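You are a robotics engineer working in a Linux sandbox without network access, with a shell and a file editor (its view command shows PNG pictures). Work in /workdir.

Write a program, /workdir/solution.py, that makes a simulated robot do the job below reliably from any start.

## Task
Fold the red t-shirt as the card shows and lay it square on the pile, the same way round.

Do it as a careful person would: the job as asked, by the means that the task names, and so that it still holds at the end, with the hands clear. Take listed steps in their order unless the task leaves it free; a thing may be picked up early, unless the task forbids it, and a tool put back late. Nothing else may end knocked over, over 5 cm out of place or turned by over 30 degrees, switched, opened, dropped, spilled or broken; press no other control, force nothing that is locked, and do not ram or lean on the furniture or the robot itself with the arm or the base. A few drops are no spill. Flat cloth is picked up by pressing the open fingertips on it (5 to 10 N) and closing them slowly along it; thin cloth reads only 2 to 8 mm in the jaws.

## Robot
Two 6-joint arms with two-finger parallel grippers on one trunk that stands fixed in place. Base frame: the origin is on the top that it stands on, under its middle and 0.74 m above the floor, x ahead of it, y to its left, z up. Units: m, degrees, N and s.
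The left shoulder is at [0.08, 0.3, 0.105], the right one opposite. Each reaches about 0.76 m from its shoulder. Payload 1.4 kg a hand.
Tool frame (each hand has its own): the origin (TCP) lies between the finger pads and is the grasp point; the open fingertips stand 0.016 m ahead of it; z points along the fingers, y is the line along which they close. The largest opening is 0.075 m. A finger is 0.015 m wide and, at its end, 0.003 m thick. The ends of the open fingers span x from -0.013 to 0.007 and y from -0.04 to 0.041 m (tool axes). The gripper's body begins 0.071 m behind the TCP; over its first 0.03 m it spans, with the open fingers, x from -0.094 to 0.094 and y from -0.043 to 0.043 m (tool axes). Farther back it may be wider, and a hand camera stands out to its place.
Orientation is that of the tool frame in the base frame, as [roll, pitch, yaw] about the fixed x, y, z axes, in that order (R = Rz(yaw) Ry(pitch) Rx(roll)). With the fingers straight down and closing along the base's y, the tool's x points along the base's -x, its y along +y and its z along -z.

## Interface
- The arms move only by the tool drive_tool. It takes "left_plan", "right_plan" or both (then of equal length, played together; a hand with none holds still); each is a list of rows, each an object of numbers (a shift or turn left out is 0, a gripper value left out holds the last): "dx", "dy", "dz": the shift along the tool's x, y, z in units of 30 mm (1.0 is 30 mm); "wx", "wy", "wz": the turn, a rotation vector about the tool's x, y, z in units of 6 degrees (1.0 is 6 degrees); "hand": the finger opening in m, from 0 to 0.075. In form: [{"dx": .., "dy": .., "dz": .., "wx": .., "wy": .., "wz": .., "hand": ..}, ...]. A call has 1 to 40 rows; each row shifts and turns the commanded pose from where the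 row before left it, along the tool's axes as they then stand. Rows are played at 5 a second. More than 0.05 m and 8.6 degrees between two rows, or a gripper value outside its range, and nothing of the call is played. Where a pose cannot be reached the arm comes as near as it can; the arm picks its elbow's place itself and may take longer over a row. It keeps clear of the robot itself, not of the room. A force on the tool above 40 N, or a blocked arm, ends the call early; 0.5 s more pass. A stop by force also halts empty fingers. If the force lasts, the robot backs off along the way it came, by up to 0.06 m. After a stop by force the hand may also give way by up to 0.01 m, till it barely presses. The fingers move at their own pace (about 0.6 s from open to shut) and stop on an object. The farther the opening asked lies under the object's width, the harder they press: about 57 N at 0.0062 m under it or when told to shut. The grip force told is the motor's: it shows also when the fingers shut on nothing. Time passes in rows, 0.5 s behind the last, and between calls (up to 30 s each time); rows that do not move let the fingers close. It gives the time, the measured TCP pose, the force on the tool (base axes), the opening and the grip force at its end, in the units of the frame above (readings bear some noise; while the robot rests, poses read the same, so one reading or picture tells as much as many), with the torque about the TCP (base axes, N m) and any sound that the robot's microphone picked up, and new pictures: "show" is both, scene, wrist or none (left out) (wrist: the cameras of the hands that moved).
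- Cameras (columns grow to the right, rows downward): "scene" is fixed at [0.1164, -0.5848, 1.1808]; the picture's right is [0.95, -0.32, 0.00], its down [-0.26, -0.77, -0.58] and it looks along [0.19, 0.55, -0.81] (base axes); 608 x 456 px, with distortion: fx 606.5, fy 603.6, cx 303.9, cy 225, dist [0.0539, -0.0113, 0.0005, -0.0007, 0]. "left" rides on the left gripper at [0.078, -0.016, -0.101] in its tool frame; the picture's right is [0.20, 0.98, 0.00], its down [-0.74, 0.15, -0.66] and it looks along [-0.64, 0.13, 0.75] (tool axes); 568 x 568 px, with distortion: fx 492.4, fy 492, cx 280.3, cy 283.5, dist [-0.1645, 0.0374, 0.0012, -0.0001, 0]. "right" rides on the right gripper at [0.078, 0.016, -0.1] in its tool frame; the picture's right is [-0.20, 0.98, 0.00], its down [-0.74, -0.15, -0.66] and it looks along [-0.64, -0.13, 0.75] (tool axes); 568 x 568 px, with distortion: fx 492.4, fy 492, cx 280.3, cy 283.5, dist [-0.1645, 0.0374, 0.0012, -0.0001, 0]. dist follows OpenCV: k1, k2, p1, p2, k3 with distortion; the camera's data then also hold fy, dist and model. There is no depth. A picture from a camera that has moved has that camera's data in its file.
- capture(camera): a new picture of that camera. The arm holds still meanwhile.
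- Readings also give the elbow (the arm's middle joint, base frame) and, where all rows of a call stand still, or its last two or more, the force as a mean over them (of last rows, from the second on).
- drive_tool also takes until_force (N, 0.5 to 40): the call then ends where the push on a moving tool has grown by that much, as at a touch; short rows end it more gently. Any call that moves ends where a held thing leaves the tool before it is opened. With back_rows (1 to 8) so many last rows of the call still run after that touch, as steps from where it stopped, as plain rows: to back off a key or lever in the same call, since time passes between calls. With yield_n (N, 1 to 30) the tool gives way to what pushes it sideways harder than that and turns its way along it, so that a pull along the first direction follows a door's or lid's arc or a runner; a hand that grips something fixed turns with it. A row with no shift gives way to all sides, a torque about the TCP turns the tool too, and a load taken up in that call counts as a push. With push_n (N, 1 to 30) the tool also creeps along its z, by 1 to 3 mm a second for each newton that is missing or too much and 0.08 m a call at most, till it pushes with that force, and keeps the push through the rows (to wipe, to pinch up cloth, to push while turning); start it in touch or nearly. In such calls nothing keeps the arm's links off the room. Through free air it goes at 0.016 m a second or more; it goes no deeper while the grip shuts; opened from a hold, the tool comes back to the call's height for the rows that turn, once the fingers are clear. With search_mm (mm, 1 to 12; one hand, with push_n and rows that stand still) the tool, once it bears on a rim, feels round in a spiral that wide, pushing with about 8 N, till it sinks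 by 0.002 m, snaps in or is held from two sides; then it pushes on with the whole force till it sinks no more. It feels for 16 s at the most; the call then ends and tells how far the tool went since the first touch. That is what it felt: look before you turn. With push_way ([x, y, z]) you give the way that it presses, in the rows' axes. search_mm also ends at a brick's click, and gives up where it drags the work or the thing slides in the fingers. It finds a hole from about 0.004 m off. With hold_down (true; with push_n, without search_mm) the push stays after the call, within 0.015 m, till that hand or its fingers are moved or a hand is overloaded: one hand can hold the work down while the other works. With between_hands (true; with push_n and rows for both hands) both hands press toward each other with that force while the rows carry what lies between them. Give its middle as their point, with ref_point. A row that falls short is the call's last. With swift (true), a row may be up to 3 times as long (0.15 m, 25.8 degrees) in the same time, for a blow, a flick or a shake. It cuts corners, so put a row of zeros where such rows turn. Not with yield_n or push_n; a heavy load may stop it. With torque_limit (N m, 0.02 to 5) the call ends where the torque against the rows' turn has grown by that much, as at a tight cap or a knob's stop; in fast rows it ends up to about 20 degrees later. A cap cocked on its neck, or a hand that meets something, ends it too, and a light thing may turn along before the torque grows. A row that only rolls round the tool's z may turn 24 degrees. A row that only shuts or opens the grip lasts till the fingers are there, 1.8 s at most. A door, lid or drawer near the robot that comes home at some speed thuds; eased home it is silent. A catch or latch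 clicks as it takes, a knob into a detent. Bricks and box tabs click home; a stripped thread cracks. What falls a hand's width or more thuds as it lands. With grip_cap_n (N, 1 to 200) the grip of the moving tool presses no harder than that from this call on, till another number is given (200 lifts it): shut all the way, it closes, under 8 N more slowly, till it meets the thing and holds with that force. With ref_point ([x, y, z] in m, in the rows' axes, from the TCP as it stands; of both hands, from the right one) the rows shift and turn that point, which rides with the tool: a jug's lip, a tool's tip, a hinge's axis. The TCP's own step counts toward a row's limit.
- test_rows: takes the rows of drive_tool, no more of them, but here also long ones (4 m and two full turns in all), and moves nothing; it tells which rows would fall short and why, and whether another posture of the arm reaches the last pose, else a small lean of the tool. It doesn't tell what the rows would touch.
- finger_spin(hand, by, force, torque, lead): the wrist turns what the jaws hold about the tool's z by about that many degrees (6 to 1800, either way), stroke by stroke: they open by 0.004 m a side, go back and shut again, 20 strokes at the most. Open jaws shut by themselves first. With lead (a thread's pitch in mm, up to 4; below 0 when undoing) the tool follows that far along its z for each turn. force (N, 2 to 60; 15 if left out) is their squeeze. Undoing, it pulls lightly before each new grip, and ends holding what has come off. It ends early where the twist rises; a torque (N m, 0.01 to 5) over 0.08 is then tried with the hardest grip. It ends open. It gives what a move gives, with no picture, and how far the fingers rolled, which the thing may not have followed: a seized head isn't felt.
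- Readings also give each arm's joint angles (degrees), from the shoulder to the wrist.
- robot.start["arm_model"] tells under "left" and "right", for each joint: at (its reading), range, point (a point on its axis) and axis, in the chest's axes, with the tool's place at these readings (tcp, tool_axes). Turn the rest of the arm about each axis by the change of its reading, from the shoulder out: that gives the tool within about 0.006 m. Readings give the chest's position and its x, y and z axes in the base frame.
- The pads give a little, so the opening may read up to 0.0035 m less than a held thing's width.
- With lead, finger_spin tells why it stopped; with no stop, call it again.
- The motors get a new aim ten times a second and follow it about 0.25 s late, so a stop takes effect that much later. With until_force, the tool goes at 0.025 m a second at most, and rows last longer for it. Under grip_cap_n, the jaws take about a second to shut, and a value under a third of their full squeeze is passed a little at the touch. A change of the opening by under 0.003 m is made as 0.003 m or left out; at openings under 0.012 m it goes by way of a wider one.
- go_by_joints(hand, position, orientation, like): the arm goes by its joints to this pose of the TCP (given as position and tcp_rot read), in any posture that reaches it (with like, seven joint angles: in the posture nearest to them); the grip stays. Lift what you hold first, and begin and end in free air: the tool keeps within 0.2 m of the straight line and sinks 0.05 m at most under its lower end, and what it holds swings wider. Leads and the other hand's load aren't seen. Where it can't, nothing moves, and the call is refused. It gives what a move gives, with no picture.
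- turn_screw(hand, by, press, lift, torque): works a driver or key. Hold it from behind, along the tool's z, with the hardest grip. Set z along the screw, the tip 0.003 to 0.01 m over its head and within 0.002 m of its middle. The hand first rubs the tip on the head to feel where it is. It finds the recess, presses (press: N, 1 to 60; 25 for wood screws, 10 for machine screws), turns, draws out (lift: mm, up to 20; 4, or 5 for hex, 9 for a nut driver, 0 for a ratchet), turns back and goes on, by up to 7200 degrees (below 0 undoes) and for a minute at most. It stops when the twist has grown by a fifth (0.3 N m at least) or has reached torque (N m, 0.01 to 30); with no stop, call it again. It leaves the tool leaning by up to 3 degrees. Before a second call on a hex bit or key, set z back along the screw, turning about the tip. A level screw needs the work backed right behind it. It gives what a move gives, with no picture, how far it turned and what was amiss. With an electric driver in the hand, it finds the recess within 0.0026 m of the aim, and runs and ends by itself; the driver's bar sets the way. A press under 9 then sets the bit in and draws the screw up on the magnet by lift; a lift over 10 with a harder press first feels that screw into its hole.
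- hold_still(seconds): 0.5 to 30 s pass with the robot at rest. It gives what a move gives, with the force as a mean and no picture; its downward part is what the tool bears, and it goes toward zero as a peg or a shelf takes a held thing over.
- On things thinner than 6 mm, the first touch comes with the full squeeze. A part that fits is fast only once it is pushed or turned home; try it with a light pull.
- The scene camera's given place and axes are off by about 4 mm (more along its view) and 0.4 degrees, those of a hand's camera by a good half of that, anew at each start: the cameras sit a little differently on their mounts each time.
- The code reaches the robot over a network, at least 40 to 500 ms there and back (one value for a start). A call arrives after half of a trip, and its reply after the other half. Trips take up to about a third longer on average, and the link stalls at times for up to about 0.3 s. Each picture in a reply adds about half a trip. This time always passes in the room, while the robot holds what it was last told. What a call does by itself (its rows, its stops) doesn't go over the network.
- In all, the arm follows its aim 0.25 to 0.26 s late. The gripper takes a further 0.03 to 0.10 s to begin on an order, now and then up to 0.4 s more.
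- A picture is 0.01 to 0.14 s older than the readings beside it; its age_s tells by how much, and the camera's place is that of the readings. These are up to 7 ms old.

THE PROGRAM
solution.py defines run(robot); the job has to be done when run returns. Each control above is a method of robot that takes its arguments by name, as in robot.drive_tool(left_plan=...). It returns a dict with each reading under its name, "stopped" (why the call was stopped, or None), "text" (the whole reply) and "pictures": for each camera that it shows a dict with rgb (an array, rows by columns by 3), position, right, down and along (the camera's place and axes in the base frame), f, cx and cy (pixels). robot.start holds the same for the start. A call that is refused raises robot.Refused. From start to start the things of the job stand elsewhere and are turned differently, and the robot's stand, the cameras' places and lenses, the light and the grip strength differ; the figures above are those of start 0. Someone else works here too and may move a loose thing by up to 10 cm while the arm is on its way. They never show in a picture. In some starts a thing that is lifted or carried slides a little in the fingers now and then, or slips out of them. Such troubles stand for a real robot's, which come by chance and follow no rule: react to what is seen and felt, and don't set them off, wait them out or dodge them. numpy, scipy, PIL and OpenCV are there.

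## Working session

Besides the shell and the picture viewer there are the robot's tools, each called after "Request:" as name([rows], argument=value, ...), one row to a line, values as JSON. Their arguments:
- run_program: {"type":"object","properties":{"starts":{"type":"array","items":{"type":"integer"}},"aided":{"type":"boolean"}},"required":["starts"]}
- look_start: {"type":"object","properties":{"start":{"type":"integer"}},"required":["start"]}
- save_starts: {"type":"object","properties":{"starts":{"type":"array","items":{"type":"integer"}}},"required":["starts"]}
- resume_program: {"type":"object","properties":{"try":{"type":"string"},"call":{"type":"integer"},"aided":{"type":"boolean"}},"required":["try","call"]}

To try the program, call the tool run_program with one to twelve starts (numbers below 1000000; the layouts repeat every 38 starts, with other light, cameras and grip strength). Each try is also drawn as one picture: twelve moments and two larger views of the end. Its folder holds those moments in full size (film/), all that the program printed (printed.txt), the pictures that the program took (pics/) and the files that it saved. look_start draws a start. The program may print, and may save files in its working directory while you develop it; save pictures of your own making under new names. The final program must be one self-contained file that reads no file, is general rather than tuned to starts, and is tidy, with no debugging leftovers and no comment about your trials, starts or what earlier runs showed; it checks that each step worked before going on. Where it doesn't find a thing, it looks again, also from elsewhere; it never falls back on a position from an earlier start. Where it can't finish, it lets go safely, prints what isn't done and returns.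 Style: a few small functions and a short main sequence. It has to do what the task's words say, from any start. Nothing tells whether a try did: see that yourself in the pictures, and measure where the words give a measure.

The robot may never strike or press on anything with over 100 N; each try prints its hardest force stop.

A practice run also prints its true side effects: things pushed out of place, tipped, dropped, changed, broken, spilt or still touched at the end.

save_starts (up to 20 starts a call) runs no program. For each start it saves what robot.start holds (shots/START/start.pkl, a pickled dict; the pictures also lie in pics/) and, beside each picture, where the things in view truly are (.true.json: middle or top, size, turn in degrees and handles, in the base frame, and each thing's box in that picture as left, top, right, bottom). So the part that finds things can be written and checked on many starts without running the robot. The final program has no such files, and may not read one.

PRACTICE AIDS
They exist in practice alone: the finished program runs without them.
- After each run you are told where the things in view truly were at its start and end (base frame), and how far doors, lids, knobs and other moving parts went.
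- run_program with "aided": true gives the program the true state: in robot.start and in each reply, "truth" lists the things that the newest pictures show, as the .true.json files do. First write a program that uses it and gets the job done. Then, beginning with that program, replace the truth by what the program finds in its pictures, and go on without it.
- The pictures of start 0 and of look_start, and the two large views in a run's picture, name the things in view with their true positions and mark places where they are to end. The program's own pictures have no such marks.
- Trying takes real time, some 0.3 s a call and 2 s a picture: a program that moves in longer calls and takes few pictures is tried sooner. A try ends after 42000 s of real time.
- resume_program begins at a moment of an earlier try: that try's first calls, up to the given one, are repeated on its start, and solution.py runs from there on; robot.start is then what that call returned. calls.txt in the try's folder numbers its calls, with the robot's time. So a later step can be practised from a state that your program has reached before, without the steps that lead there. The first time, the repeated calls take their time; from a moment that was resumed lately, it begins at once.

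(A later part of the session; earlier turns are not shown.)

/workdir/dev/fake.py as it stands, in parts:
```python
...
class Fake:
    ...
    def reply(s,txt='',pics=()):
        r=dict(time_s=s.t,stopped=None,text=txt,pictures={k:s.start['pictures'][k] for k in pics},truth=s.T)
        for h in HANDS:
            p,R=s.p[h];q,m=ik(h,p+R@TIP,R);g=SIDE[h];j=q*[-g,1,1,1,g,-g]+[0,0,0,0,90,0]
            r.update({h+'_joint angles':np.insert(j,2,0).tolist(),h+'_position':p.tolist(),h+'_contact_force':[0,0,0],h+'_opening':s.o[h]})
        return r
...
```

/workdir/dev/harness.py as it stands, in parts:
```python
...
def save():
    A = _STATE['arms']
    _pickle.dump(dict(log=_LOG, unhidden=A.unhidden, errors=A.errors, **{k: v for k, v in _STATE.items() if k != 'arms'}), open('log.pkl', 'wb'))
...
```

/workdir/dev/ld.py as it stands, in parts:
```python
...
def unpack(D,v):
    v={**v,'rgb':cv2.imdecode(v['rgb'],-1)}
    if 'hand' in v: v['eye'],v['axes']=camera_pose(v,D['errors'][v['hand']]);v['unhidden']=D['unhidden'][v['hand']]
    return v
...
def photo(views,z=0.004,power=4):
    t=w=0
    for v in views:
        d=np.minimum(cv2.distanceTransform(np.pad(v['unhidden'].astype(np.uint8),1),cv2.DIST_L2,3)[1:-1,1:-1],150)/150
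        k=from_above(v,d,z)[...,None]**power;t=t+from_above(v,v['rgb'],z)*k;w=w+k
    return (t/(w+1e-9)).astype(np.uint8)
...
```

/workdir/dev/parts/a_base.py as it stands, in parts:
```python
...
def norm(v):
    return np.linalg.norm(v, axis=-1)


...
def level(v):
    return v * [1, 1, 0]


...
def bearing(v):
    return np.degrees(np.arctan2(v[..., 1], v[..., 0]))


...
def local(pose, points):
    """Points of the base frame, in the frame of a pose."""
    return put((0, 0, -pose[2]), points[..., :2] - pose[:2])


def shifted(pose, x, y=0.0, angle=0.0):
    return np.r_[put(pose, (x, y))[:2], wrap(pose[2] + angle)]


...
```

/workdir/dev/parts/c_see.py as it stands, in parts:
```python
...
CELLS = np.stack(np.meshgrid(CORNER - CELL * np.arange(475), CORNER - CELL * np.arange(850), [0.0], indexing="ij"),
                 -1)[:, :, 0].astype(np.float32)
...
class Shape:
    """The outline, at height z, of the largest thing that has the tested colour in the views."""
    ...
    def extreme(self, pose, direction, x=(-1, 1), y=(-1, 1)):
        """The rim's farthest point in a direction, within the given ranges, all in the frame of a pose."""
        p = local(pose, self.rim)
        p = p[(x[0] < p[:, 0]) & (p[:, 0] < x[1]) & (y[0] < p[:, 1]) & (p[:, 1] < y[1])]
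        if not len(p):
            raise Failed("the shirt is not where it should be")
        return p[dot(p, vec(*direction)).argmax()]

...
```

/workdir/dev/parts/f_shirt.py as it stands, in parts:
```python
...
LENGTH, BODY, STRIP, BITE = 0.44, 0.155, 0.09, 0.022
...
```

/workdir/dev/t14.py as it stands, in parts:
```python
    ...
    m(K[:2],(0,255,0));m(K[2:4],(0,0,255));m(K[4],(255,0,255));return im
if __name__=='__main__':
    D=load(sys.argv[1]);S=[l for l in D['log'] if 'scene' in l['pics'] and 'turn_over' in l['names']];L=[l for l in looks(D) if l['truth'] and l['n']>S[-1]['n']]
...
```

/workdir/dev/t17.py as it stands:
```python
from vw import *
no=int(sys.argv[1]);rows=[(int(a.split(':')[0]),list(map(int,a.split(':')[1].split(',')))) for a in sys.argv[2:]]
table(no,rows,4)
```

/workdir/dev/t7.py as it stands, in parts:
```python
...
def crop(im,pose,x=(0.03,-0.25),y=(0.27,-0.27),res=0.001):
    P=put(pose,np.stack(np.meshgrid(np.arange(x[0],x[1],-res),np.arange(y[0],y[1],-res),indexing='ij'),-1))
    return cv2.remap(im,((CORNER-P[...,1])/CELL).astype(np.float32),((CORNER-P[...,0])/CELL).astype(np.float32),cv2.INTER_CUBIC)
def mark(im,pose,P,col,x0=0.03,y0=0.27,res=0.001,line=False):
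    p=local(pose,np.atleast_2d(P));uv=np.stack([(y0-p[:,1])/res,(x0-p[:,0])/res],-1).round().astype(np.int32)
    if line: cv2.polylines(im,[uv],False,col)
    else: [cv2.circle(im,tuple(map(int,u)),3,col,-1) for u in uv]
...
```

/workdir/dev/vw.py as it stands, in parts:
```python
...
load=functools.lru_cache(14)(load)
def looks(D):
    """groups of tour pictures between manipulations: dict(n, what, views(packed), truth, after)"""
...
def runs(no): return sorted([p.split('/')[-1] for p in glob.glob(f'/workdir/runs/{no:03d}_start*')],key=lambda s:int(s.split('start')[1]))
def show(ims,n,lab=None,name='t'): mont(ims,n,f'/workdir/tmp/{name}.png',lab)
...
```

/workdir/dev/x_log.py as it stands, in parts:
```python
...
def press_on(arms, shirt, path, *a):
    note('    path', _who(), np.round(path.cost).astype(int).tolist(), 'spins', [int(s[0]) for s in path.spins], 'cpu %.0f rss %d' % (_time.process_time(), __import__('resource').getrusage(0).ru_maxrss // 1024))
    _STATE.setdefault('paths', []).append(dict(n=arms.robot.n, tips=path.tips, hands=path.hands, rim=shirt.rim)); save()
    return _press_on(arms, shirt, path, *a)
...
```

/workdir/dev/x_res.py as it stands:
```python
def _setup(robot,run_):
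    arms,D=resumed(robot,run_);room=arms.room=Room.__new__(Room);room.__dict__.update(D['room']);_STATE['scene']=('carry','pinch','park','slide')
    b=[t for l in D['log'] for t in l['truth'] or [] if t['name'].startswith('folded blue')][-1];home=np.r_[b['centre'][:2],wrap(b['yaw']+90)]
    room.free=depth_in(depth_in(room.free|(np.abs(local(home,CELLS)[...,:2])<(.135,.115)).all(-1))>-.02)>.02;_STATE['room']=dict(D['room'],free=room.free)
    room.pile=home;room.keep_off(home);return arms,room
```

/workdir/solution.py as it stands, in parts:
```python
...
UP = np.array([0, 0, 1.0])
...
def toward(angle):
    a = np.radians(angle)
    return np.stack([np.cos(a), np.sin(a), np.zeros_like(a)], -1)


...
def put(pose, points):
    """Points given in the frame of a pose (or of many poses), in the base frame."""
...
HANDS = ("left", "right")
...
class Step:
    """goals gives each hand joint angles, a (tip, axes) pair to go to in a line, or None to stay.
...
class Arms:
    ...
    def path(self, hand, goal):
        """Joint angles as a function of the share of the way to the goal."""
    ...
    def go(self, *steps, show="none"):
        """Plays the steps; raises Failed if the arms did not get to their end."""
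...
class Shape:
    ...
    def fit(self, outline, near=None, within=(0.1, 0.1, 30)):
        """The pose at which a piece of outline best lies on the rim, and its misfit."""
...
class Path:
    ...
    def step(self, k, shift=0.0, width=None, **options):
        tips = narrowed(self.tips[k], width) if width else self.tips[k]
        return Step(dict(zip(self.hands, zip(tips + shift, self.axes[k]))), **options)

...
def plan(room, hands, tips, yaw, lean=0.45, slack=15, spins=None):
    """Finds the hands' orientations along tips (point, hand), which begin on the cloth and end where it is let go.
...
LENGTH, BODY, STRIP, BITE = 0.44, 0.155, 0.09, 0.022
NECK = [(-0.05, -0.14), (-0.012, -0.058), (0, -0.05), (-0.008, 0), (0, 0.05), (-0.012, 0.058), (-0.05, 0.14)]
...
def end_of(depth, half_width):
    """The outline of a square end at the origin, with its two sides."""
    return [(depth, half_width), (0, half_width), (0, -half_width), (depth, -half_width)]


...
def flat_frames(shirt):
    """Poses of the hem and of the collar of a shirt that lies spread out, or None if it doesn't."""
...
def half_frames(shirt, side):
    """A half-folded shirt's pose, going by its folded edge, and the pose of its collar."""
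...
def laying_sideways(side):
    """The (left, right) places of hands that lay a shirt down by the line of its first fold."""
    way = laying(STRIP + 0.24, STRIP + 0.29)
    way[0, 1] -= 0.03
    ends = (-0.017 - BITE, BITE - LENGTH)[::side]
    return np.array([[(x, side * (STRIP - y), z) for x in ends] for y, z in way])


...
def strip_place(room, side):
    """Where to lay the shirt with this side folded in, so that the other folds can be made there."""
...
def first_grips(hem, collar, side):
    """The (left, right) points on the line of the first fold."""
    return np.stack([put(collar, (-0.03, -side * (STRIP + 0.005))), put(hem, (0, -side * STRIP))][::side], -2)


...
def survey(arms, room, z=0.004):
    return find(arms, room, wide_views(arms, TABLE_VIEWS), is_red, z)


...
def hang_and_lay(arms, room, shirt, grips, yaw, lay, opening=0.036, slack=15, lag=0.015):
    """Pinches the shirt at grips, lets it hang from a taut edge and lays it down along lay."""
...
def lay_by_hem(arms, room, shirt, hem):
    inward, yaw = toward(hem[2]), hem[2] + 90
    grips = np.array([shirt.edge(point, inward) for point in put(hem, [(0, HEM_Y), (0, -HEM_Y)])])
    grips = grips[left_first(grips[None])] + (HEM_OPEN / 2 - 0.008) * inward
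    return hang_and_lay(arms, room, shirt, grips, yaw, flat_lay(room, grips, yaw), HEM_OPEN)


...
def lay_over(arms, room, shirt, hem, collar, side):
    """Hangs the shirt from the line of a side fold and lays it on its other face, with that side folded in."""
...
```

```bash
cd /workdir/dev; cat > t20.py <<'E'
from vw import *
ims=[];lab=[]
for r in sys.argv[1:]:
    D=load(r)
    for i,L in enumerate(looks(D)):
        V=[unpack(D,v) for v in L['views']];t=L['truth'];K=np.array(t['own_corners']+[t['neck']]);h=K[:2].mean(0);g=np.r_[h[:2],bearing(K[4]-h)]
        im=crop(photo(V),g,(.47,-.05),(.24,-.24),.0012);m=lambda P,c,**k:mark(im,g,P,c,.47,.24,.0012,**k);m(K,(0,0,255))
        for p in [p for p in D.get('paths',[]) if p['n']>=L['n']][:1]: m(p['tips'][1],(0,255,0))
        ims.append(im);lab.append('%s/%d %s'%(r[:3]+r[9:],i,L['after']))
show(ims,min(len(ims),4),lab)
E
python t20.py 031_start87; grep -v "tour\|park" ../runs/031_start87/notes.txt | cut -c1-200
```

```text
    strip_place<run 9.209 [0.325, 0.255, 75.0]
    strip_place<run 8.152 [0.355, -0.24, -67.5]
    fit<flat_frames [0.122, 0.024, -31.577] 0.162
    fit<flat_frames [0.465, -0.209, -41.377] 0.326
    path pinch [0, 0, 0, 1, 1, 0, 0, 0, 0, 0, 0, 0] spins [-15, 0] cpu 5 rss 233
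#114 press_on<pinch<hang_and_lay t=251 real=2 rows=9S l[196, 89, 84] e[3, 3, -6] F[1, 3, 2] o0.0700 r[488, -96, 85] e[-7, 0, -5] F[-6, -3, -2] o0.0356
    strayed<press_on 0.004000000189989805
#115 press_on<pinch<hang_and_lay t=253 real=6 rows=5 l[193, 85, 5] e[0, -1, 5] F[0, 2, 16] o0.0696 r[494, -92, 8] e[-1, 4, 7] F[-1, -1, 10] o0.0356
#116 pinch<hang_and_lay<lay_over t=259 real=63 rows=3 l[198, 80, 21] e[6, -6, 1] F[2, -1, -2] o0.0046 r[491, -92, 12] e[-4, 4, -8] F[-2, -2, -2] o0.0033
#117 carry<hang_and_lay<lay_over t=263 real=37 rows=14 l[471, 242, 358] e[4, -3, -2] F[2, -2, 3] o0.0046 r[601, -76, 353] e[-2, 5, -7] F[-7, -2, -6] o0.0030
#118 tighten<hang_and_lay<lay_over t=264 real=8 rows=1 l[472, 243, 358] e[5, -4, -2] F[2, -2, 2] o0.0046 r[604, -77, 352] e[0, 6, -8] F[-7, -1, -4] o0.0030
#119 tighten<hang_and_lay<lay_over t=264 real=7 rows=1 l[466, 248, 356] e[2, -7, -4] F[2, -3, 2] o0.0046 r[606, -77, 354] e[-1, 13, -6] F[-6, 0, -4] o0.0030
    tighten<hang_and_lay 0.354
#120 carry<hang_and_lay<lay_over t=265 real=7 rows=1S l[470, 242, 355] e[2, -2, -5] F[-1, 2, -4] o0.0046 r[602, -77, 352] e[-1, 4, -8] F[-6, -1, -5] o0.0030
#121 carry<hang_and_lay<lay_over t=267 real=10 rows=3 l[472, 243, 310] e[4, -2, -4] F[0, -1, 1] o0.0046 r[602, -76, 312] e[-1, 5, -4] F[3, 2, 2] o0.0030
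#122 carry<hang_and_lay<lay_over t=272 real=41 rows=21S l[118, 95, 10] e[1, -4, 3] F[-1, -3, 3] o0.0046 r[257, -222, 10] e[5, 4, 3] F[1, -1, 4] o0.0030
#123 let_go<hang_and_lay<lay_over t=279 real=47 rows=6 l[100, 92, 105] e[0, 0, 1] F[0, 1, -3] o0.0205 r[236, -232, 101] e[1, 1, -3] F[-2, -1, -2] o0.0201
    fit<half_frames [0.358, -0.22, -58.337] 0.398
    fit<half_frames [0.338, -0.235, -66.217] 0.121
    fit<half_frames [0.347, -0.195, -66.217] 0.105
    half_frames<run side -1 off 0.025
```

View /workdir/tmp/t.png

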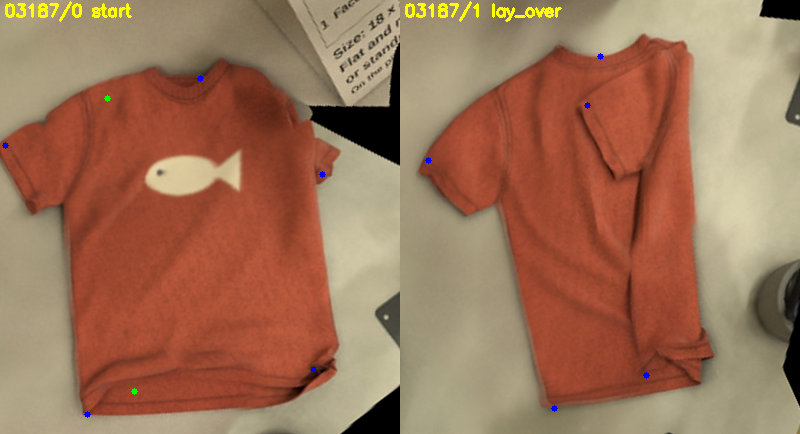

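```bash
cd /workdir/dev; cat > x_half.py <<'E'
HEM_Y, HEM_OPEN, OVER_OPEN = 0.135, 0.07, 0.048
def run(robot):
    global HEM_Y,HEM_OPEN
    try:
        arms,room=_setup(robot,'023_start87');room.strips={side: strip_place(room, side) for side in (1, -1)}
        for HEM_Y,HEM_OPEN in ((.135,.07),(.135,.05),(.145,.04)):
            shirt=survey(arms,room);hem,miss=shirt.fit(end_of(0.11, BODY));lay_by_hem(arms,room,shirt,hem)
        shirt=survey(arms,room);hem,collar=flat_frames(shirt);side=-1
        lay_over(arms,room,shirt,hem,collar,side);shirt=survey(arms,room);half_frames(shirt,side)
    except Exception: _tb.print_exc(limit=-3, file=_sys.stdout)
    finally: save()
E
cat parts/*.py harness.py x_log.py x_res.py x_half.py > ../solution.py
```

```text
(no output)
```

Request:
resume_program(try="023_start87", call=105, aided=true)

```text
start 87: the program ran to its end; ended at 471 s after 100 calls; force stops 0; side effects: none; picture: runs/032_start87/film.png
truly, at the start (base frame, m): red t-shirt middle [0.224, -0.164, 0.028], its own corners (two of the hem, then the upper outer ends) [[0.159, -0.154, 0.002], [0.198, -0.237, 0.002], [0.232, -0.26, 0.001], [0.17, -0.088, 0.001]], the middle of its top edge [0.325, -0.172, 0.002], 20% lying open; wash basket middle [0.545, 0.37, 0.043], turned -88.0 degrees; folding card middle [0.471, -0.475, 0.133], turned -93.0 degrees; folded blue t-shirt middle [0.189, -0.544, 0.031], turned -115.0 degrees; folded yellow t-shirt middle [0.193, -0.55, 0.01], turned -118.0 degrees
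truly, at the end (base frame, m): red t-shirt middle [0.264, -0.008, 0.007], its own corners (two of the hem, then the upper outer ends) [[0.143, 0.121, 0.008], [0.211, 0.227, 0.002], [0.438, 0.062, 0.001], [0.303, -0.174, 0.007]], the middle of its top edge [0.386, -0.158, 0.002], 73% lying open; folded blue t-shirt middle [0.182, -0.546, 0.031], turned -117.0 degrees; folding card middle [0.415, -0.525, 0.133], turned -87.0 degrees; folded yellow t-shirt middle [0.186, -0.552, 0.01], turned -120.0 degrees; wash basket middle [0.545, 0.37, 0.043], turned -88.0 degrees
resumed at 105 ['park', 'let_go', 'hang_and_lay', 'lay_by_hem'] 227.6 227.6
#147 ['let_go', 'hang_and_lay'] left hand out of reach, approached as far as the arm can: row 1 (row 1: the arm can't take that pose from this posture; short by 0.0 m and 4.0 degrees
#160 ['press_on', 'pinch'] left hand out of reach, approached as far as the arm can: row 4 (row 4: the arm would meet the robot's body; short by 0.016 m and 1.0 degrees)
#161 ['press_on', 'pinch'] left hand out of reach, approached as far as the arm can: row 1 (row 1: the arm would meet the robot's body; short by 0.017 m and 1.0 degrees)
#162 ['pinch', 'hang_and_lay'] left hand out of reach, approached as far as the arm can: row 1 (row 1: the arm would meet the robot's body; short by 0.017 m and 1.0 degrees)
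```

```bash
cd /workdir/dev; python t20.py 032_start87; grep "pinch<h\|tighten<hang_and_lay 0\|half_fr" ../runs/032_start87/notes.txt | grep -v press_on| cut -c1-200
```

```text
#118 pinch<hang_and_lay<lay_by_hem t=267 real=55 rows=3 l[221, 122, 21] e[4, -2, 1] F[0, 1, -2] o0.0046 r[93, -114, 22] e[2, 0, 2] F[0, 0, -2] o0.0040
    tighten<hang_and_lay 0.284
#138 pinch<hang_and_lay<lay_by_hem t=318 real=49 rows=3 l[145, 150, 21] e[5, 0, 1] F[0, 0, -1] o0.0046 r[47, -100, 21] e[6, 0, 1] F[-1, 2, 0] o0.0036
    tighten<hang_and_lay 0.293
#162 pinch<hang_and_lay<lay_by_hem t=376 real=10 rows=3 l[108, 166, 15] e[0, -3, -5] F[0, 0, 0] o0.0017 r[71, -123, 2] e[2, -3, -18] F[2, 3, 10] o0.0040 left hand out of reach, approached as far as th
#163 pinch<hang_and_lay<lay_by_hem t=377 real=9 rows=2 l[108, 173, 13] e[-1, 4, -7] F[-1, -1, -2] o0.0017 r[72, -118, 22] e[3, 2, 2] F[1, 1, -2] o0.0036
    tighten<hang_and_lay 0.282
#186 pinch<hang_and_lay<lay_over t=432 real=20 rows=3 l[216, 80, 22] e[3, -2, 2] F[0, 0, -2] o0.0036 r[491, -92, 22] e[-1, -1, 2] F[-4, -1, 0] o0.0026
    tighten<hang_and_lay 0.351
    fit<half_frames [0.347, -0.206, -60.765] 0.458
    fit<half_frames [0.358, -0.225, -60.485] 0.207
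    fit<half_frames [0.39, -0.165, -53.325] 0.068
    half_frames<run side -1 off 0.058
```

View /workdir/tmp/t.png

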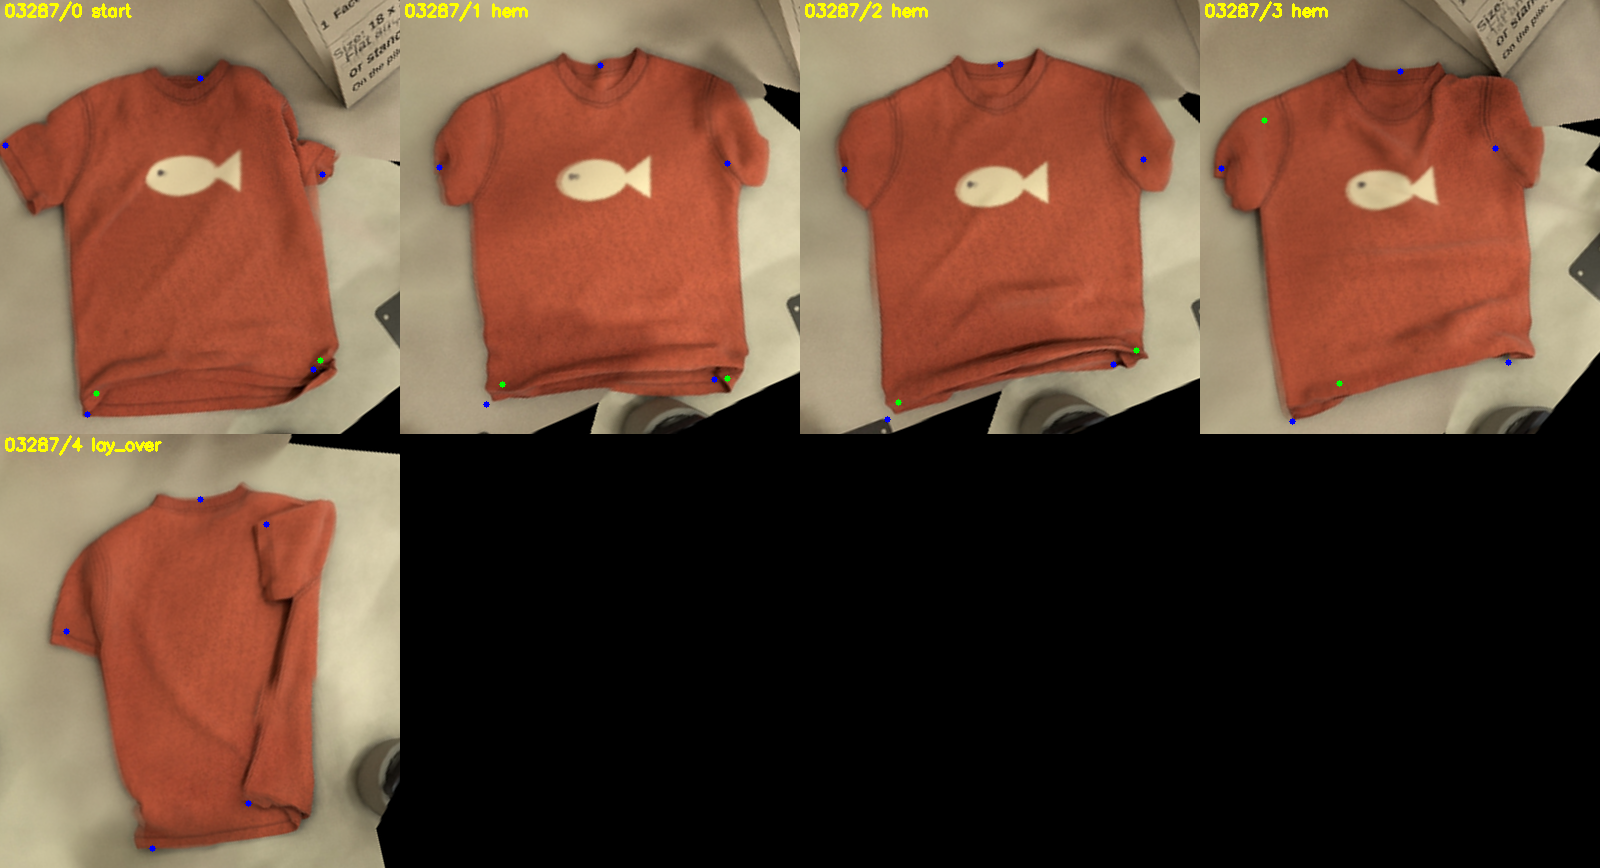

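```bash
cd /workdir/dev; cat > x_half.py <<'E'
def run(robot):
    try:
        arms,room=_setup(robot,'023_start87');_STATE['scene']=()
        shirt=survey(arms,room);hem,collar=flat_frames(shirt)
        for x,y,o,f in ((.06,.09,.036,6),(.12,.07,.036,11),(.18,.09,.05,6),(.24,.07,.05,11),(.29,.09,.03,3)):
            P=put(hem,[(x,y),(x,-y)]);tips=np.array([P,P+.03*UP,P+.031*UP]);path=plan(room,HANDS,tips,np.array(hem[2]),0,0)
            press_on(arms,shirt,path,o,f);F=[round(arms.reply[h+'_contact_force'][2]) for h in HANDS]
            arms.go(Step(dict.fromkeys(path.hands), 0), path.step(1, 0.03 * UP, rows=2),show='wrist');print(x,o,f,F,[arms.reply[h+'_opening'] for h in HANDS])
            arms.go(path.step(1,.008*UP,rows=1),Step(dict.fromkeys(path.hands), .03),path.step(0))
    except Exception: _tb.print_exc(limit=-3, file=_sys.stdout)
    finally: save()
E
cat parts/*.py harness.py x_log.py x_res.py x_half.py > ../solution.py
```

```text
(no output)
```

Request:
resume_program(try="023_start87", call=105, aided=true)

```text
start 87: the program ran to its end; ended at 277 s after 25 calls; force stops 1, the hardest at 58 N; side effects: ts tee is still touched; picture: runs/033_start87/film.png
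truly, at the start (base frame, m): red t-shirt middle [0.224, -0.164, 0.028], its own corners (two of the hem, then the upper outer ends) [[0.159, -0.154, 0.002], [0.198, -0.237, 0.002], [0.232, -0.26, 0.001], [0.17, -0.088, 0.001]], the middle of its top edge [0.325, -0.172, 0.002], 20% lying open; wash basket middle [0.545, 0.37, 0.043], turned -88.0 degrees; folding card middle [0.471, -0.475, 0.133], turned -93.0 degrees; folded blue t-shirt middle [0.189, -0.544, 0.031], turned -115.0 degrees; folded yellow t-shirt middle [0.193, -0.55, 0.01], turned -118.0 degrees
truly, at the end (base frame, m): red t-shirt middle [0.308, -0.086, 0.007], its own corners (two of the hem, then the upper outer ends) [[0.203, 0.146, 0.013], [0.066, -0.099, 0.018], [0.266, -0.25, 0.001], [0.511, 0.049, 0.003]], the middle of its top edge [0.446, -0.198, 0.007], 81% lying open; folded blue t-shirt middle [0.182, -0.546, 0.031], turned -117.0 degrees; folded yellow t-shirt middle [0.186, -0.552, 0.01], turned -120.0 degrees; folding card middle [0.415, -0.525, 0.133], turned -87.0 degrees; wash basket middle [0.545, 0.37, 0.043], turned -88.0 degrees
resumed at 105 ['park', 'let_go', 'hang_and_lay', 'lay_by_hem'] 227.6 227.6
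0.06 0.036 6 [15, 12] [0.0026, 0.0033]
#119 ['press_on', 'run'] left hand out of reach, approached as far as the arm can: row 2 (row 2: the arm would meet the other arm; short by 0.021 m and 6.0 degrees)
#120 ['press_on', 'run'] left hand out of reach, approached as far as the arm can: row 3 (row 3: the arm would meet the other arm; short by 0.003 m and 0.0 degrees)
#121 ['run'] left hand out of reach, approached as far as the arm can: row 1 (row 1: the arm would meet the other arm; short by 0.009 m and 1.0 degrees)
#122 ['run'] left hand out of reach, approached as far as the arm can: row 1 (row 1: the arm would meet the other arm; short by 0.01 m and 3.0 degrees) right hand out of reach, approached as far as the arm can: row 1 (row 1: the arm would meet the other arm; short by 0.031 m and 3.0 degrees)
#123 ['run'] right hand out of reach, approached as far as the arm can: row 1 (row 1: the arm would meet the other arm; short by 0.019 m and 0.0 degrees)
0.12 0.036 11 [1, 16] [0.0017, 0.0036]
#124 ['run'] left hand out of reach, approached as far as the arm can: row 1 (row 1: the arm would meet the other arm; short by 0.015 m and 1.0 degrees)
#125 ['run'] left hand out of reach, approached as far as the arm can: row 1 (row 1: the arm would meet the other arm; short by 0.01 m and 2.0 degrees)
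0.18 0.05 6 [15, 24] [0.0036, 0.004]
#130 ['run'] stopped in row 2 (right hand): the force on the tool passed its limit at 58 N (the readings are from after the stop); the commanded pose is now the me
Traceback (most recent call last):
  File "solution.py", line 322, in go
    aims = aims[self.play(aims[:40], show):]
                ~~~~~~~~~^^^^^^^^^^^^^^^^^
  File "solution.py", line 309, in play
    self.give_up(self.reply["stopped"])
    ~~~~~~~~~~~~^^^^^^^^^^^^^^^^^^^^^^^
  File "solution.py", line 298, in give_up
    raise Failed(trouble)
<run_path>.Failed: stopped in row 2 (right hand): the force on the tool passed its limit at 58 N (the readings are from after the stop); the commanded pose is now the measured one
```

```bash
cd /workdir/dev; cat > x_half.py <<'E'
def lay_over(arms, room, shirt, hem, collar, side):
    inward = toward(np.array([collar[2] + 180, hem[2]]))[::side]
    edge = np.array([shirt.edge(*line) for line in zip(first_grips(hem, collar, side), inward)])
    grips = edge + np.array([[0.02], [0.052]])[::side] * inward
    yaw = np.array([collar[2], hem[2]])[::side]
    hang_and_lay(arms, room, shirt, grips, yaw, put(room.strips[side][1], laying_sideways(side)),(0.036, .045)[::side])
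def run(robot):
    try:
        arms,room=_setup(robot,'023_start87');room.strips={side: strip_place(room, side) for side in (1, -1)}
        shirt=survey(arms,room);hem,collar=flat_frames(shirt);side=-1;collar=shirt.fit(NECK,collar,(.012,.03,10))[0]
        lay_over(arms,room,shirt,hem,collar,side);shirt=survey(arms,room);half_frames(shirt,side)
    except Exception: _tb.print_exc(limit=-3, file=_sys.stdout)
    finally: save()
E
cat parts/*.py harness.py x_log.py x_res.py x_half.py > ../solution.py
```

```text
(no output)
```

Request:
resume_program(try="023_start87", call=105, aided=true)

```text
start 87: the program ran to its end; ended at 304 s after 31 calls; force stops 0; side effects: none; picture: runs/034_start87/film.png
truly, at the start (base frame, m): red t-shirt middle [0.224, -0.164, 0.028], its own corners (two of the hem, then the upper outer ends) [[0.159, -0.154, 0.002], [0.198, -0.237, 0.002], [0.232, -0.26, 0.001], [0.17, -0.088, 0.001]], the middle of its top edge [0.325, -0.172, 0.002], 20% lying open; wash basket middle [0.545, 0.37, 0.043], turned -88.0 degrees; folding card middle [0.471, -0.475, 0.133], turned -93.0 degrees; folded blue t-shirt middle [0.189, -0.544, 0.031], turned -115.0 degrees; folded yellow t-shirt middle [0.193, -0.55, 0.01], turned -118.0 degrees
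truly, at the end (base frame, m): red t-shirt middle [0.285, -0.019, 0.006], its own corners (two of the hem, then the upper outer ends) [[0.144, 0.147, 0.023], [0.291, 0.243, 0.002], [0.492, 0.0, 0.001], [0.33, -0.133, 0.007]], the middle of its top edge [0.357, -0.191, 0.002], 76% lying open; folded blue t-shirt middle [0.182, -0.546, 0.031], turned -117.0 degrees; folding card middle [0.415, -0.525, 0.133], turned -87.0 degrees; folded yellow t-shirt middle [0.186, -0.552, 0.01], turned -120.0 degrees; wash basket middle [0.545, 0.37, 0.043], turned -88.0 degrees
resumed at 105 ['park', 'let_go', 'hang_and_lay', 'lay_by_hem'] 227.6 227.6
```

```bash
cd /workdir/dev; python t20.py 034_start87; grep "pinch<h\|tighten<hang_and_lay 0\|half_fr" ../runs/034_start87/notes.txt | grep -v press_on| cut -c1-200
```

```text
#118 pinch<hang_and_lay<lay_over t=263 real=54 rows=3 l[213, 75, 21] e[1, -1, 1] F[1, 0, -3] o0.0069 r[496, -84, 13] e[-2, 1, -7] F[0, 0, 0] o0.0030
    tighten<hang_and_lay 0.362
    fit<half_frames [0.344, -0.227, -67.638] 0.393
    fit<half_frames [0.35, -0.23, -65.238] 0.137
    fit<half_frames [0.375, -0.191, -68.558] 0.108
    half_frames<run side -1 off 0.04
```

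View /workdir/tmp/t.png

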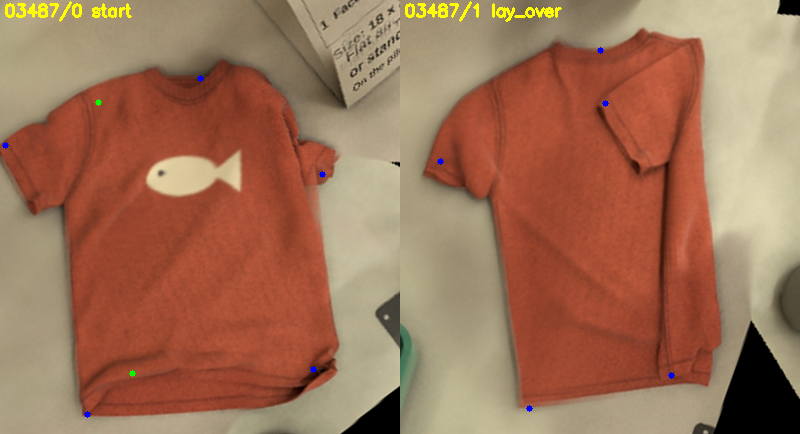

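```bash
cd /workdir/dev; cat > t21.py <<'E'
from vw import *
import pickle
out=[]
for r in runs(22)+runs(23)+['031_start87','032_start87','034_start87']:
    try: D=load(r)
    except Exception as e: continue
    for i,L in enumerate(looks(D)):
        if L['after'] not in ('hem','lay_over') or not L['truth']: continue
        V=[unpack(D,v) for v in L['views']]
        try: S=Shape(V,is_red,.004,.1)
        except Failed: continue
        t=L['truth'];K=np.array(t['own_corners']+[t['neck']]);h=K[:2].mean(0);g=np.r_[K[4,:2],bearing(K[4]-h)]
        S.views=None;S.test=None;S.depth=S.depth.astype(np.float16);S.unseen=S.holes=None;S.mask=np.packbits(S.mask)
        out.append(dict(r=r,i=i,after=L['after'],S=S.__dict__,K=K,g=g,im=crop(photo(V),g,(.04,-.1),(.19,-.19),.0014)))
pickle.dump(out,open('/workdir/tmp/necks.pkl','wb'));print(len(out))
E
python t21.py; cat > t22.py <<'E'
from vw import *
import pickle
def shape(e):
    S=Shape.__new__(Shape);S.__dict__.update(e['S']);S.depth=S.depth.astype(np.float32);S.mask=S.depth>0;return S
E_=pickle.load(open('/workdir/tmp/necks.pkl','rb'))
if __name__=='__main__':
    ims=[];lab=[]
    for e in E_:
        S=shape(e);im=e['im'].copy();g=e['g'];m=lambda P,c,**k:mark(im,g,P,c,.04,.19,.0014,**k);m(e['K'][4],(0,0,255))
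        c=S.fit(NECK,g,(.012,.03,10))[0];m(put(c,NECK),(0,255,255),line=True);ims.append(im);lab.append('%s/%d %d'%(e['r'][9:],e['i'],local(g,c)[1]*1e3))
    show(ims[:56],7,lab[:56])
E
python t22.py
```

```text
43
```

View /workdir/tmp/t.png

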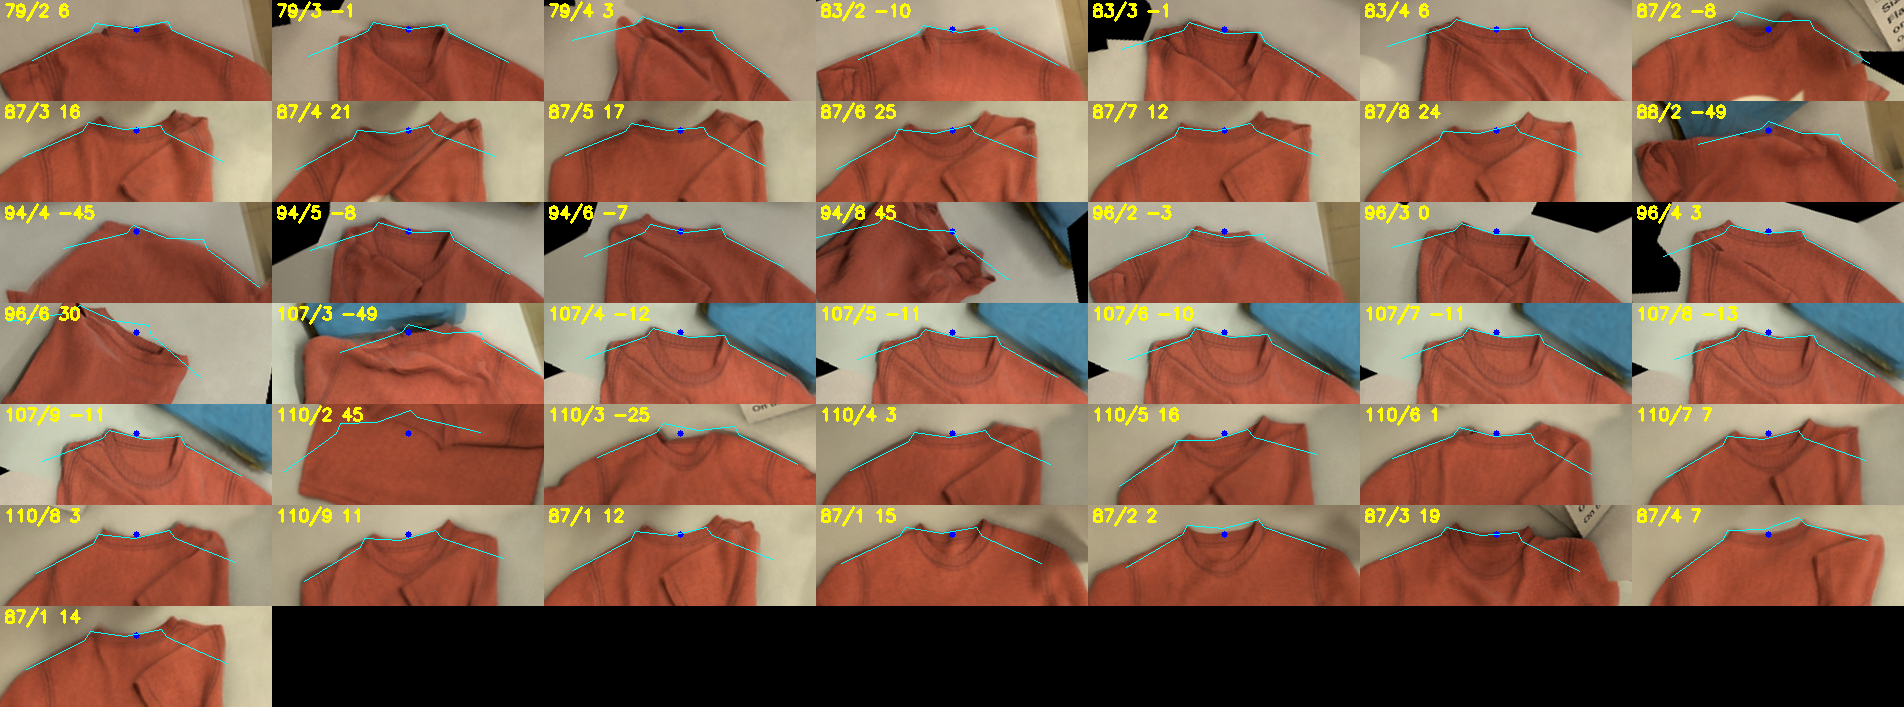

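```bash
cd /workdir/dev; cat > t23.py <<'E'
from t22 import *
def side_line(S,pose,side,xs):
    p=np.array([S.extreme(pose,(0,side),x=(x-.01,x+.01)) for x in xs]);k,b=np.polyfit(p[:,0],p[:,1],1);return k,b,np.abs(p[:,1]-k*p[:,0]-b).max()
sides={'87':-1,'110':-1}
for e in E_:
    S=shape(e);K=e['K'];s=e['r'][9:]
    if e['after']=='hem':
        hem,miss=S.fit(end_of(.17,BODY))
        if miss>.4: continue
        L=S.extreme(hem,(1,0),y=(-.08,.08))[0];xs=np.linspace(.04,L-.21,6);a,b=[side_line(S,hem,d,xs) for d in (1,-1)]
        c,nm=S.fit(NECK,shifted(hem,L),(.012,.03,10));t=local(hem,K[4])[1]
        ym=lambda x:((a[0]+b[0])*x+a[1]+b[1])/2
        m=local(hem,CELLS[S.mask]);top=m[m[:,0]>L-.08]
        print('flat',s,e['i'],'L%.2f'%L,'hemaxis %d neck %d (%.2f) sides %d pit %d topcentroid %d'%(-t*1e3,(local(hem,c)[1]-t)*1e3,nm,(ym(L)-t)*1e3,(ym(L-.21)-t)*1e3,(top[:,1].mean()-t)*1e3))
for e in E_:
    S=shape(e);K=e['K'];s=e['r'][9:]
    if e['after']=='lay_over':
        sd=sides.get(s,1)
        try: g,c=half_frames(S,sd)
        except Failed: continue
        a=side_line(S,g,-sd,np.linspace(-.38,-.22,6));t=-sd*local(g,K[4])[1];corner=sd*S.extreme(g,(0,sd),x=(-.07,-.02))[1]
        print('half',s,e['i'],'true off %d (top %d) neck %d | edge at top %d pit %d hem %d wave %d | sleeve %d'%(t*1e3,(t+corner-STRIP)*1e3,-sd*local(g,c)[1]*1e3,*[(-sd*(a[0]*x+a[1])-BODY)*1e3 for x in (0,-.2,-.42)],a[2]*1e3,-sd*S.extreme(g,(0,-sd))[1]*1e3))
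E
python t23.py
```

```text
flat 79 2 L0.42 hemaxis -18 neck 7 (0.16) sides -25 pit -20 topcentroid -13
flat 83 2 L0.43 hemaxis -5 neck -10 (0.16) sides -9 pit -6 topcentroid 1
flat 87 2 L0.41 hemaxis 19 neck -10 (0.33) sides 25 pit 21 topcentroid 46
flat 88 2 L0.38 hemaxis -7 neck -56 (0.18) sides -18 pit -10 topcentroid 6
flat 94 4 L0.43 hemaxis -4 neck -45 (0.24) sides -2 pit -3 topcentroid -10
flat 96 2 L0.44 hemaxis -1 neck -3 (0.08) sides -4 pit -2 topcentroid 8
flat 107 3 L0.37 hemaxis -8 neck -53 (0.17) sides -20 pit -11 topcentroid -12
flat 110 2 L0.28 hemaxis -31 neck -75 (0.45) sides -27 pit -34 topcentroid -28
flat 110 3 L0.42 hemaxis 5 neck -25 (0.31) sides -2 pit 2 topcentroid 0
flat 87 1 L0.41 hemaxis -6 neck -16 (0.28) sides 11 pit 0 topcentroid -4
flat 87 2 L0.38 hemaxis 15 neck 0 (0.25) sides 1 pit 10 topcentroid 6
flat 87 3 L0.38 hemaxis 55 neck 104 (0.26) sides 24 pit 45 topcentroid 56
half 79 3 true off 5 (top 6) neck 4 | edge at top 40 pit -3 hem -53 wave 3 | sleeve 247
half 79 4 true off -7 (top -7) neck -20 | edge at top -56 pit -10 hem 40 wave 24 | sleeve 216
half 83 3 true off 10 (top 10) neck 12 | edge at top 19 pit 1 hem -18 wave 0 | sleeve 205
half 83 4 true off 1 (top 1) neck 2 | edge at top -8 pit -9 hem -9 wave 1 | sleeve 231
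half 87 3 true off 13 (top 10) neck 32 | edge at top 45 pit 8 hem -32 wave 25 | sleeve 246
half 87 4 true off 5 (top 6) neck 34 | edge at top -16 pit 11 hem 40 wave 12 | sleeve 238
half 87 5 true off 18 (top 17) neck 36 | edge at top 13 pit 21 hem 29 wave 1 | sleeve 207
half 87 6 true off 23 (top 23) neck 52 | edge at top 108 pit 35 hem -46 wave 23 | sleeve 248
half 87 7 true off 21 (top 26) neck 35 | edge at top 82 pit 30 hem -27 wave 15 | sleeve 220
half 87 8 true off 14 (top 16) neck 41 | edge at top 69 pit 15 hem -43 wave 15 | sleeve 202
half 94 5 true off 7 (top 5) neck 15 | edge at top 89 pit 25 hem -44 wave 17 | sleeve 249
half 94 6 true off 6 (top 6) neck 13 | edge at top 14 pit -2 hem -19 wave 0 | sleeve 246
half 96 3 true off 7 (top 10) neck 4 | edge at top 18 pit -4 hem -31 wave 0 | sleeve 244
half 96 4 true off 12 (top 12) neck 9 | edge at top 5 pit 1 hem -2 wave 2 | sleeve 247
half 107 4 true off 16 (top 10) neck 29 | edge at top 24 pit 4 hem -16 wave 6 | sleeve 259
half 107 5 true off 18 (top 11) neck 31 | edge at top 26 pit 3 hem -21 wave 7 | sleeve 258
half 107 6 true off 18 (top 12) neck 33 | edge at top 22 pit 1 hem -22 wave 7 | sleeve 256
half 107 7 true off 17 (top 10) neck 35 | edge at top 11 pit -1 hem -16 wave 7 | sleeve 255
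half 107 8 true off 17 (top 10) neck 29 | edge at top 59 pit 19 hem -24 wave 23 | sleeve 255
half 107 9 true off 16 (top 10) neck 27 | edge at top 8 pit -1 hem -13 wave 7 | sleeve 255
half 110 4 true off 29 (top 30) neck 29 | edge at top 38 pit 7 hem -26 wave 1 | sleeve 227
half 110 5 true off 22 (top 22) neck 38 | edge at top -91 pit -17 hem 63 wave 3 | sleeve 199
half 110 6 true off 36 (top 37) neck 36 | edge at top 29 pit 26 hem 24 wave 0 | sleeve 253
half 110 7 true off 34 (top 34) neck 41 | edge at top 26 pit 5 hem -16 wave 1 | sleeve 219
half 110 8 true off 33 (top 32) neck 34 | edge at top 25 pit 14 hem 2 wave 0 | sleeve 248
half 110 9 true off 30 (top 32) neck 46 | edge at top 19 pit 4 hem -11 wave 1 | sleeve 180
half 87 1 true off 11 (top 13) neck 21 | edge at top 92 pit 13 hem -73 wave 23 | sleeve 230
half 87 4 true off 58 (top 68) neck 57 | edge at top 141 pit 51 hem -47 wave 23 | sleeve 223
half 87 1 true off 22 (top 28) neck 39 | edge at top 18 pit 8 hem -3 wave 0 | sleeve 242
```

```bash
cd /workdir/dev; cat > t24.py <<'E'
from vw import *
for r in sum([runs(int(a)) for a in sys.argv[1:]],[]):
    try: D=load(r)
    except Exception: continue
    last={};ev=[]
    for l in D['log']:
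        for t in l['truth'] or []:
            k=t['name'];c=np.array(t['centre'][:2])
            if k.startswith('red'):
                if k in last and norm(c-last[k][0])>.015 and not any(n in('pinch','carry','slide','let_go','put_down') for m in D['log'] if last[k][1]<m['n']<=l['n'] for n in m['names']): ev.append('red %d-%d %s %.0f'%(last[k][1],l['n'],l['names'][:2],norm(c-last[k][0])*1e3))
            elif k in last and norm(c-last[k][0])>.012: ev.append('%s %d-%d t%.0f %s %.0f'%(k.split()[-2],last[k][1],l['n'],l['time'],l['names'][:3],norm(c-last[k][0])*1e3))
            last[k]=(c,l['n'])
    print(r,*ev,sep=' | ')
E
python t24.py 22 23; cat > t25.py <<'E'
from vw import *
for r in runs(23)+['032_start87']:
    D=load(r);Ls=looks(D)
    for i,L in enumerate(Ls):
        if L['after']=='hem' and L['truth']:
            p=[p for p in D['paths'] if p['n']<L['n']][-1];T=p['tips']
            if len(T)<12: continue
            e,s=T[-3].mean(0),T[4].mean(0);g=np.r_[e[:2],bearing(s-e)];K=np.array(L['truth']['own_corners']+[L['truth']['neck']])
            print(r,i,'far %.0f'%(norm(level(s-e))*1e3),'neck',np.round(local(g,K[4])[:2]*1e3),'hem',np.round(local(g,K[:2])[:,:2]*1e3).tolist())
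E
python t25.py; python t17.py 23 82:0,1 92:0,1,2 86:0,1 88:2 104:0,1 2>&1 | tail -3
```

```text
022_start39
022_start42
022_start44
022_start47
022_start49
022_start50
022_start57
022_start58
022_start64
022_start66
022_start69
022_start72
023_start79 | red 62-63 ['tighten', 'hang_and_lay'] 34
023_start82
023_start83 | red 63-64 ['tighten', 'hang_and_lay'] 48
023_start86 | red 58-59 ['tighten', 'hang_and_lay'] 27 | folding 78-79 t175 ['carry', 'hang_and_lay', 'lay_by_corners'] 30
023_start87 | folding 80-81 t170 ['carry', 'hang_and_lay', 'lay_by_corners'] 75
023_start88 | red 62-63 ['tighten', 'hang_and_lay'] 45
023_start92
023_start94
023_start96
023_start104
023_start107 | red 58-59 ['tighten', 'hang_and_lay'] 26 | red 79-80 ['tour', 'wide_views'] 125
023_start110 | red 69-70 ['tighten', 'hang_and_lay'] 20
023_start79 2 far 388 neck [388.  29.] hem [[-17.0, -143.0], [-25.0, 150.0]]
023_start83 2 far 388 neck [398.  25.] hem [[-8.0, -149.0], [-18.0, 145.0]]
023_start87 2 far 388 neck [362. -38.] hem [[-25.0, 141.0], [-0.0, -134.0]]
023_start88 2 far 343 neck [358.  18.] hem [[3.0, -155.0], [-1.0, 136.0]]
023_start94 4 far 388 neck [386.  18.] hem [[-22.0, -146.0], [-32.0, 151.0]]
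023_start96 2 far 388 neck [394.  29.] hem [[-18.0, -157.0], [-15.0, 134.0]]
023_start107 3 far 343 neck [330.  44.] hem [[-22.0, -121.0], [-19.0, 154.0]]
023_start110 2 far 388 neck [176. 133.] hem [[262.0, 356.0], [331.0, 43.0]]
023_start110 3 far 388 neck [382. -10.] hem [[-6.0, 151.0], [-16.0, -146.0]]
032_start87 1 far 388 neck [350. -29.] hem [[-33.0, 165.0], [-43.0, -111.0]]
032_start87 2 far 388 neck [345.  -7.] hem [[-67.0, 167.0], [-26.0, -110.0]]
032_start87 3 far 388 neck [351. -95.] hem [[-9.0, 158.0], [-21.0, -111.0]]
    for i in ks: ims.append(sheet(D,L[i],**k));lab.append('%d %d %s'%(s,i,L[i]['after']))
                                    ~^^^
IndexError: list index out of range
```

```bash
cd /workdir/dev; grep "^#\(79\|80\|81\|82\) " ../runs/023_start87/notes.txt | cut -c1-190; grep "^#\(77\|78\|79\|80\|81\) " ../runs/023_start107/notes.txt | cut -c1-150; ls ../runs/023_start87 | head -20; cat > t26.py <<'E'
from vw import *
ims=[];lab=[]
for r,ns in (('023_start87',(79,80,81,83)),('023_start107',(76,78,79,80))):
    D=load(r)
    for l in D['log']:
        if l['n'] in ns and l['pics']:
            c,v=list(l['pics'].items())[0];ims.append(cv2.resize(unpack(D,v)['rgb'],(456,342)));lab.append('%s #%d %s'%(r[9:],l['n'],c))
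            print(r,l['n'],[(t['name'][:9],np.round(t['centre'],3).tolist()) for t in l['truth'] if t['name'][:3] in('red','fol') and 'yel' not in t['name']])
show(ims,4,lab)
E
python t26.py
```

```text
#79 carry<hang_and_lay<lay_by_corners t=163 real=26 rows=2 l[467, 210, 397] e[3, -8, -3] F[-3, 1, -4] o0.0033 r[579, -217, 399] e[-4, 5, -1] F[4, 0, 3] o0.0026
#80 carry<hang_and_lay<lay_by_corners t=165 real=57 rows=7 l[464, 212, 265] e[0, -6, 0] F[-1, -2, 2] o0.0033 r[582, -216, 261] e[0, 6, -4] F[-2, 1, -1] o0.0026
#81 carry<hang_and_lay<lay_by_corners t=170 real=127 rows=19 l[150, 125, 8] e[4, -7, 1] F[3, 0, 3] o0.0033 r[267, -307, 10] e[3, 1, 3] F[3, 0, 0] o0.0026
#82 let_go<hang_and_lay<lay_by_corners t=172 real=36 rows=6 l[129, 127, 105] e[1, -1, 1] F[0, -2, 0] o0.0205 r[243, -308, 104] e[-3, 4, -1] F[-2, 1, -3] o0.0205
#77 carry<hang_and_lay<lay_by_corners t=198 real=97 rows=18S l[269, 261, 8] e[-4, -7, 1] F[-3, -2, 1] o0.0030 r[79, -69, 11] e[6, 9, 4] F[2, 3, 1] o0.
#78 let_go<hang_and_lay<lay_by_corners t=201 real=53 rows=6 l[255, 277, 104] e[-1, 0, -1] F[0, -1, -3] o0.0201 r[59, -70, 102] e[2, -2, -2] F[-1, -2, 
#79 park<let_go<hang_and_lay t=203 real=36 rows=8S l[246, 293, 200] e[-3, -1, -2] F[1, 2, -2] o0.0747 r[243, -310, 201] e[2, -1, 2] F[0, 0, 0] o0.0747
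#80 tour<wide_views<survey t=206 real=44 rows=10S l[376, 259, 344] e[2, 2, -5] F[0, -2, -1] o0.0747
#81 tour<wide_views<survey t=208 real=11 rows=4 l[371, 113, 323] e[-1, -1, -2] F[0, 0, 0] o0.0747
calls.txt
film
film.png
log.pkl
notes.txt
pics
printed.txt
solution.py
023_start87 79 [('red t-shi', [0.512, 0.027, 0.311]), ('folding c', [0.471, -0.475, 0.133])]
023_start87 80 [('red t-shi', [0.509, 0.027, 0.178]), ('folding c', [0.471, -0.475, 0.133])]
023_start87 81 [('red t-shi', [0.279, -0.045, 0.007]), ('folded bl', [0.182, -0.546, 0.031]), ('folding c', [0.415, -0.525, 0.133])]
023_start87 83 [('red t-shi', [0.278, -0.044, 0.007]), ('folded bl', [0.182, -0.546, 0.031]), ('folding c', [0.415, -0.525, 0.133])]
023_start107 76 [('red t-shi', [0.447, -0.04, 0.225]), ('folded bl', [0.48, 0.239, 0.031])]
023_start107 79 [('red t-shi', [0.191, 0.137, 0.029]), ('folded bl', [0.48, 0.239, 0.031]), ('folding c', [0.353, 0.582, 0.133])]
023_start107 80 [('red t-shi', [0.306, 0.185, 0.022]), ('folded bl', [0.48, 0.239, 0.031]), ('folding c', [0.353, 0.582, 0.133])]
```

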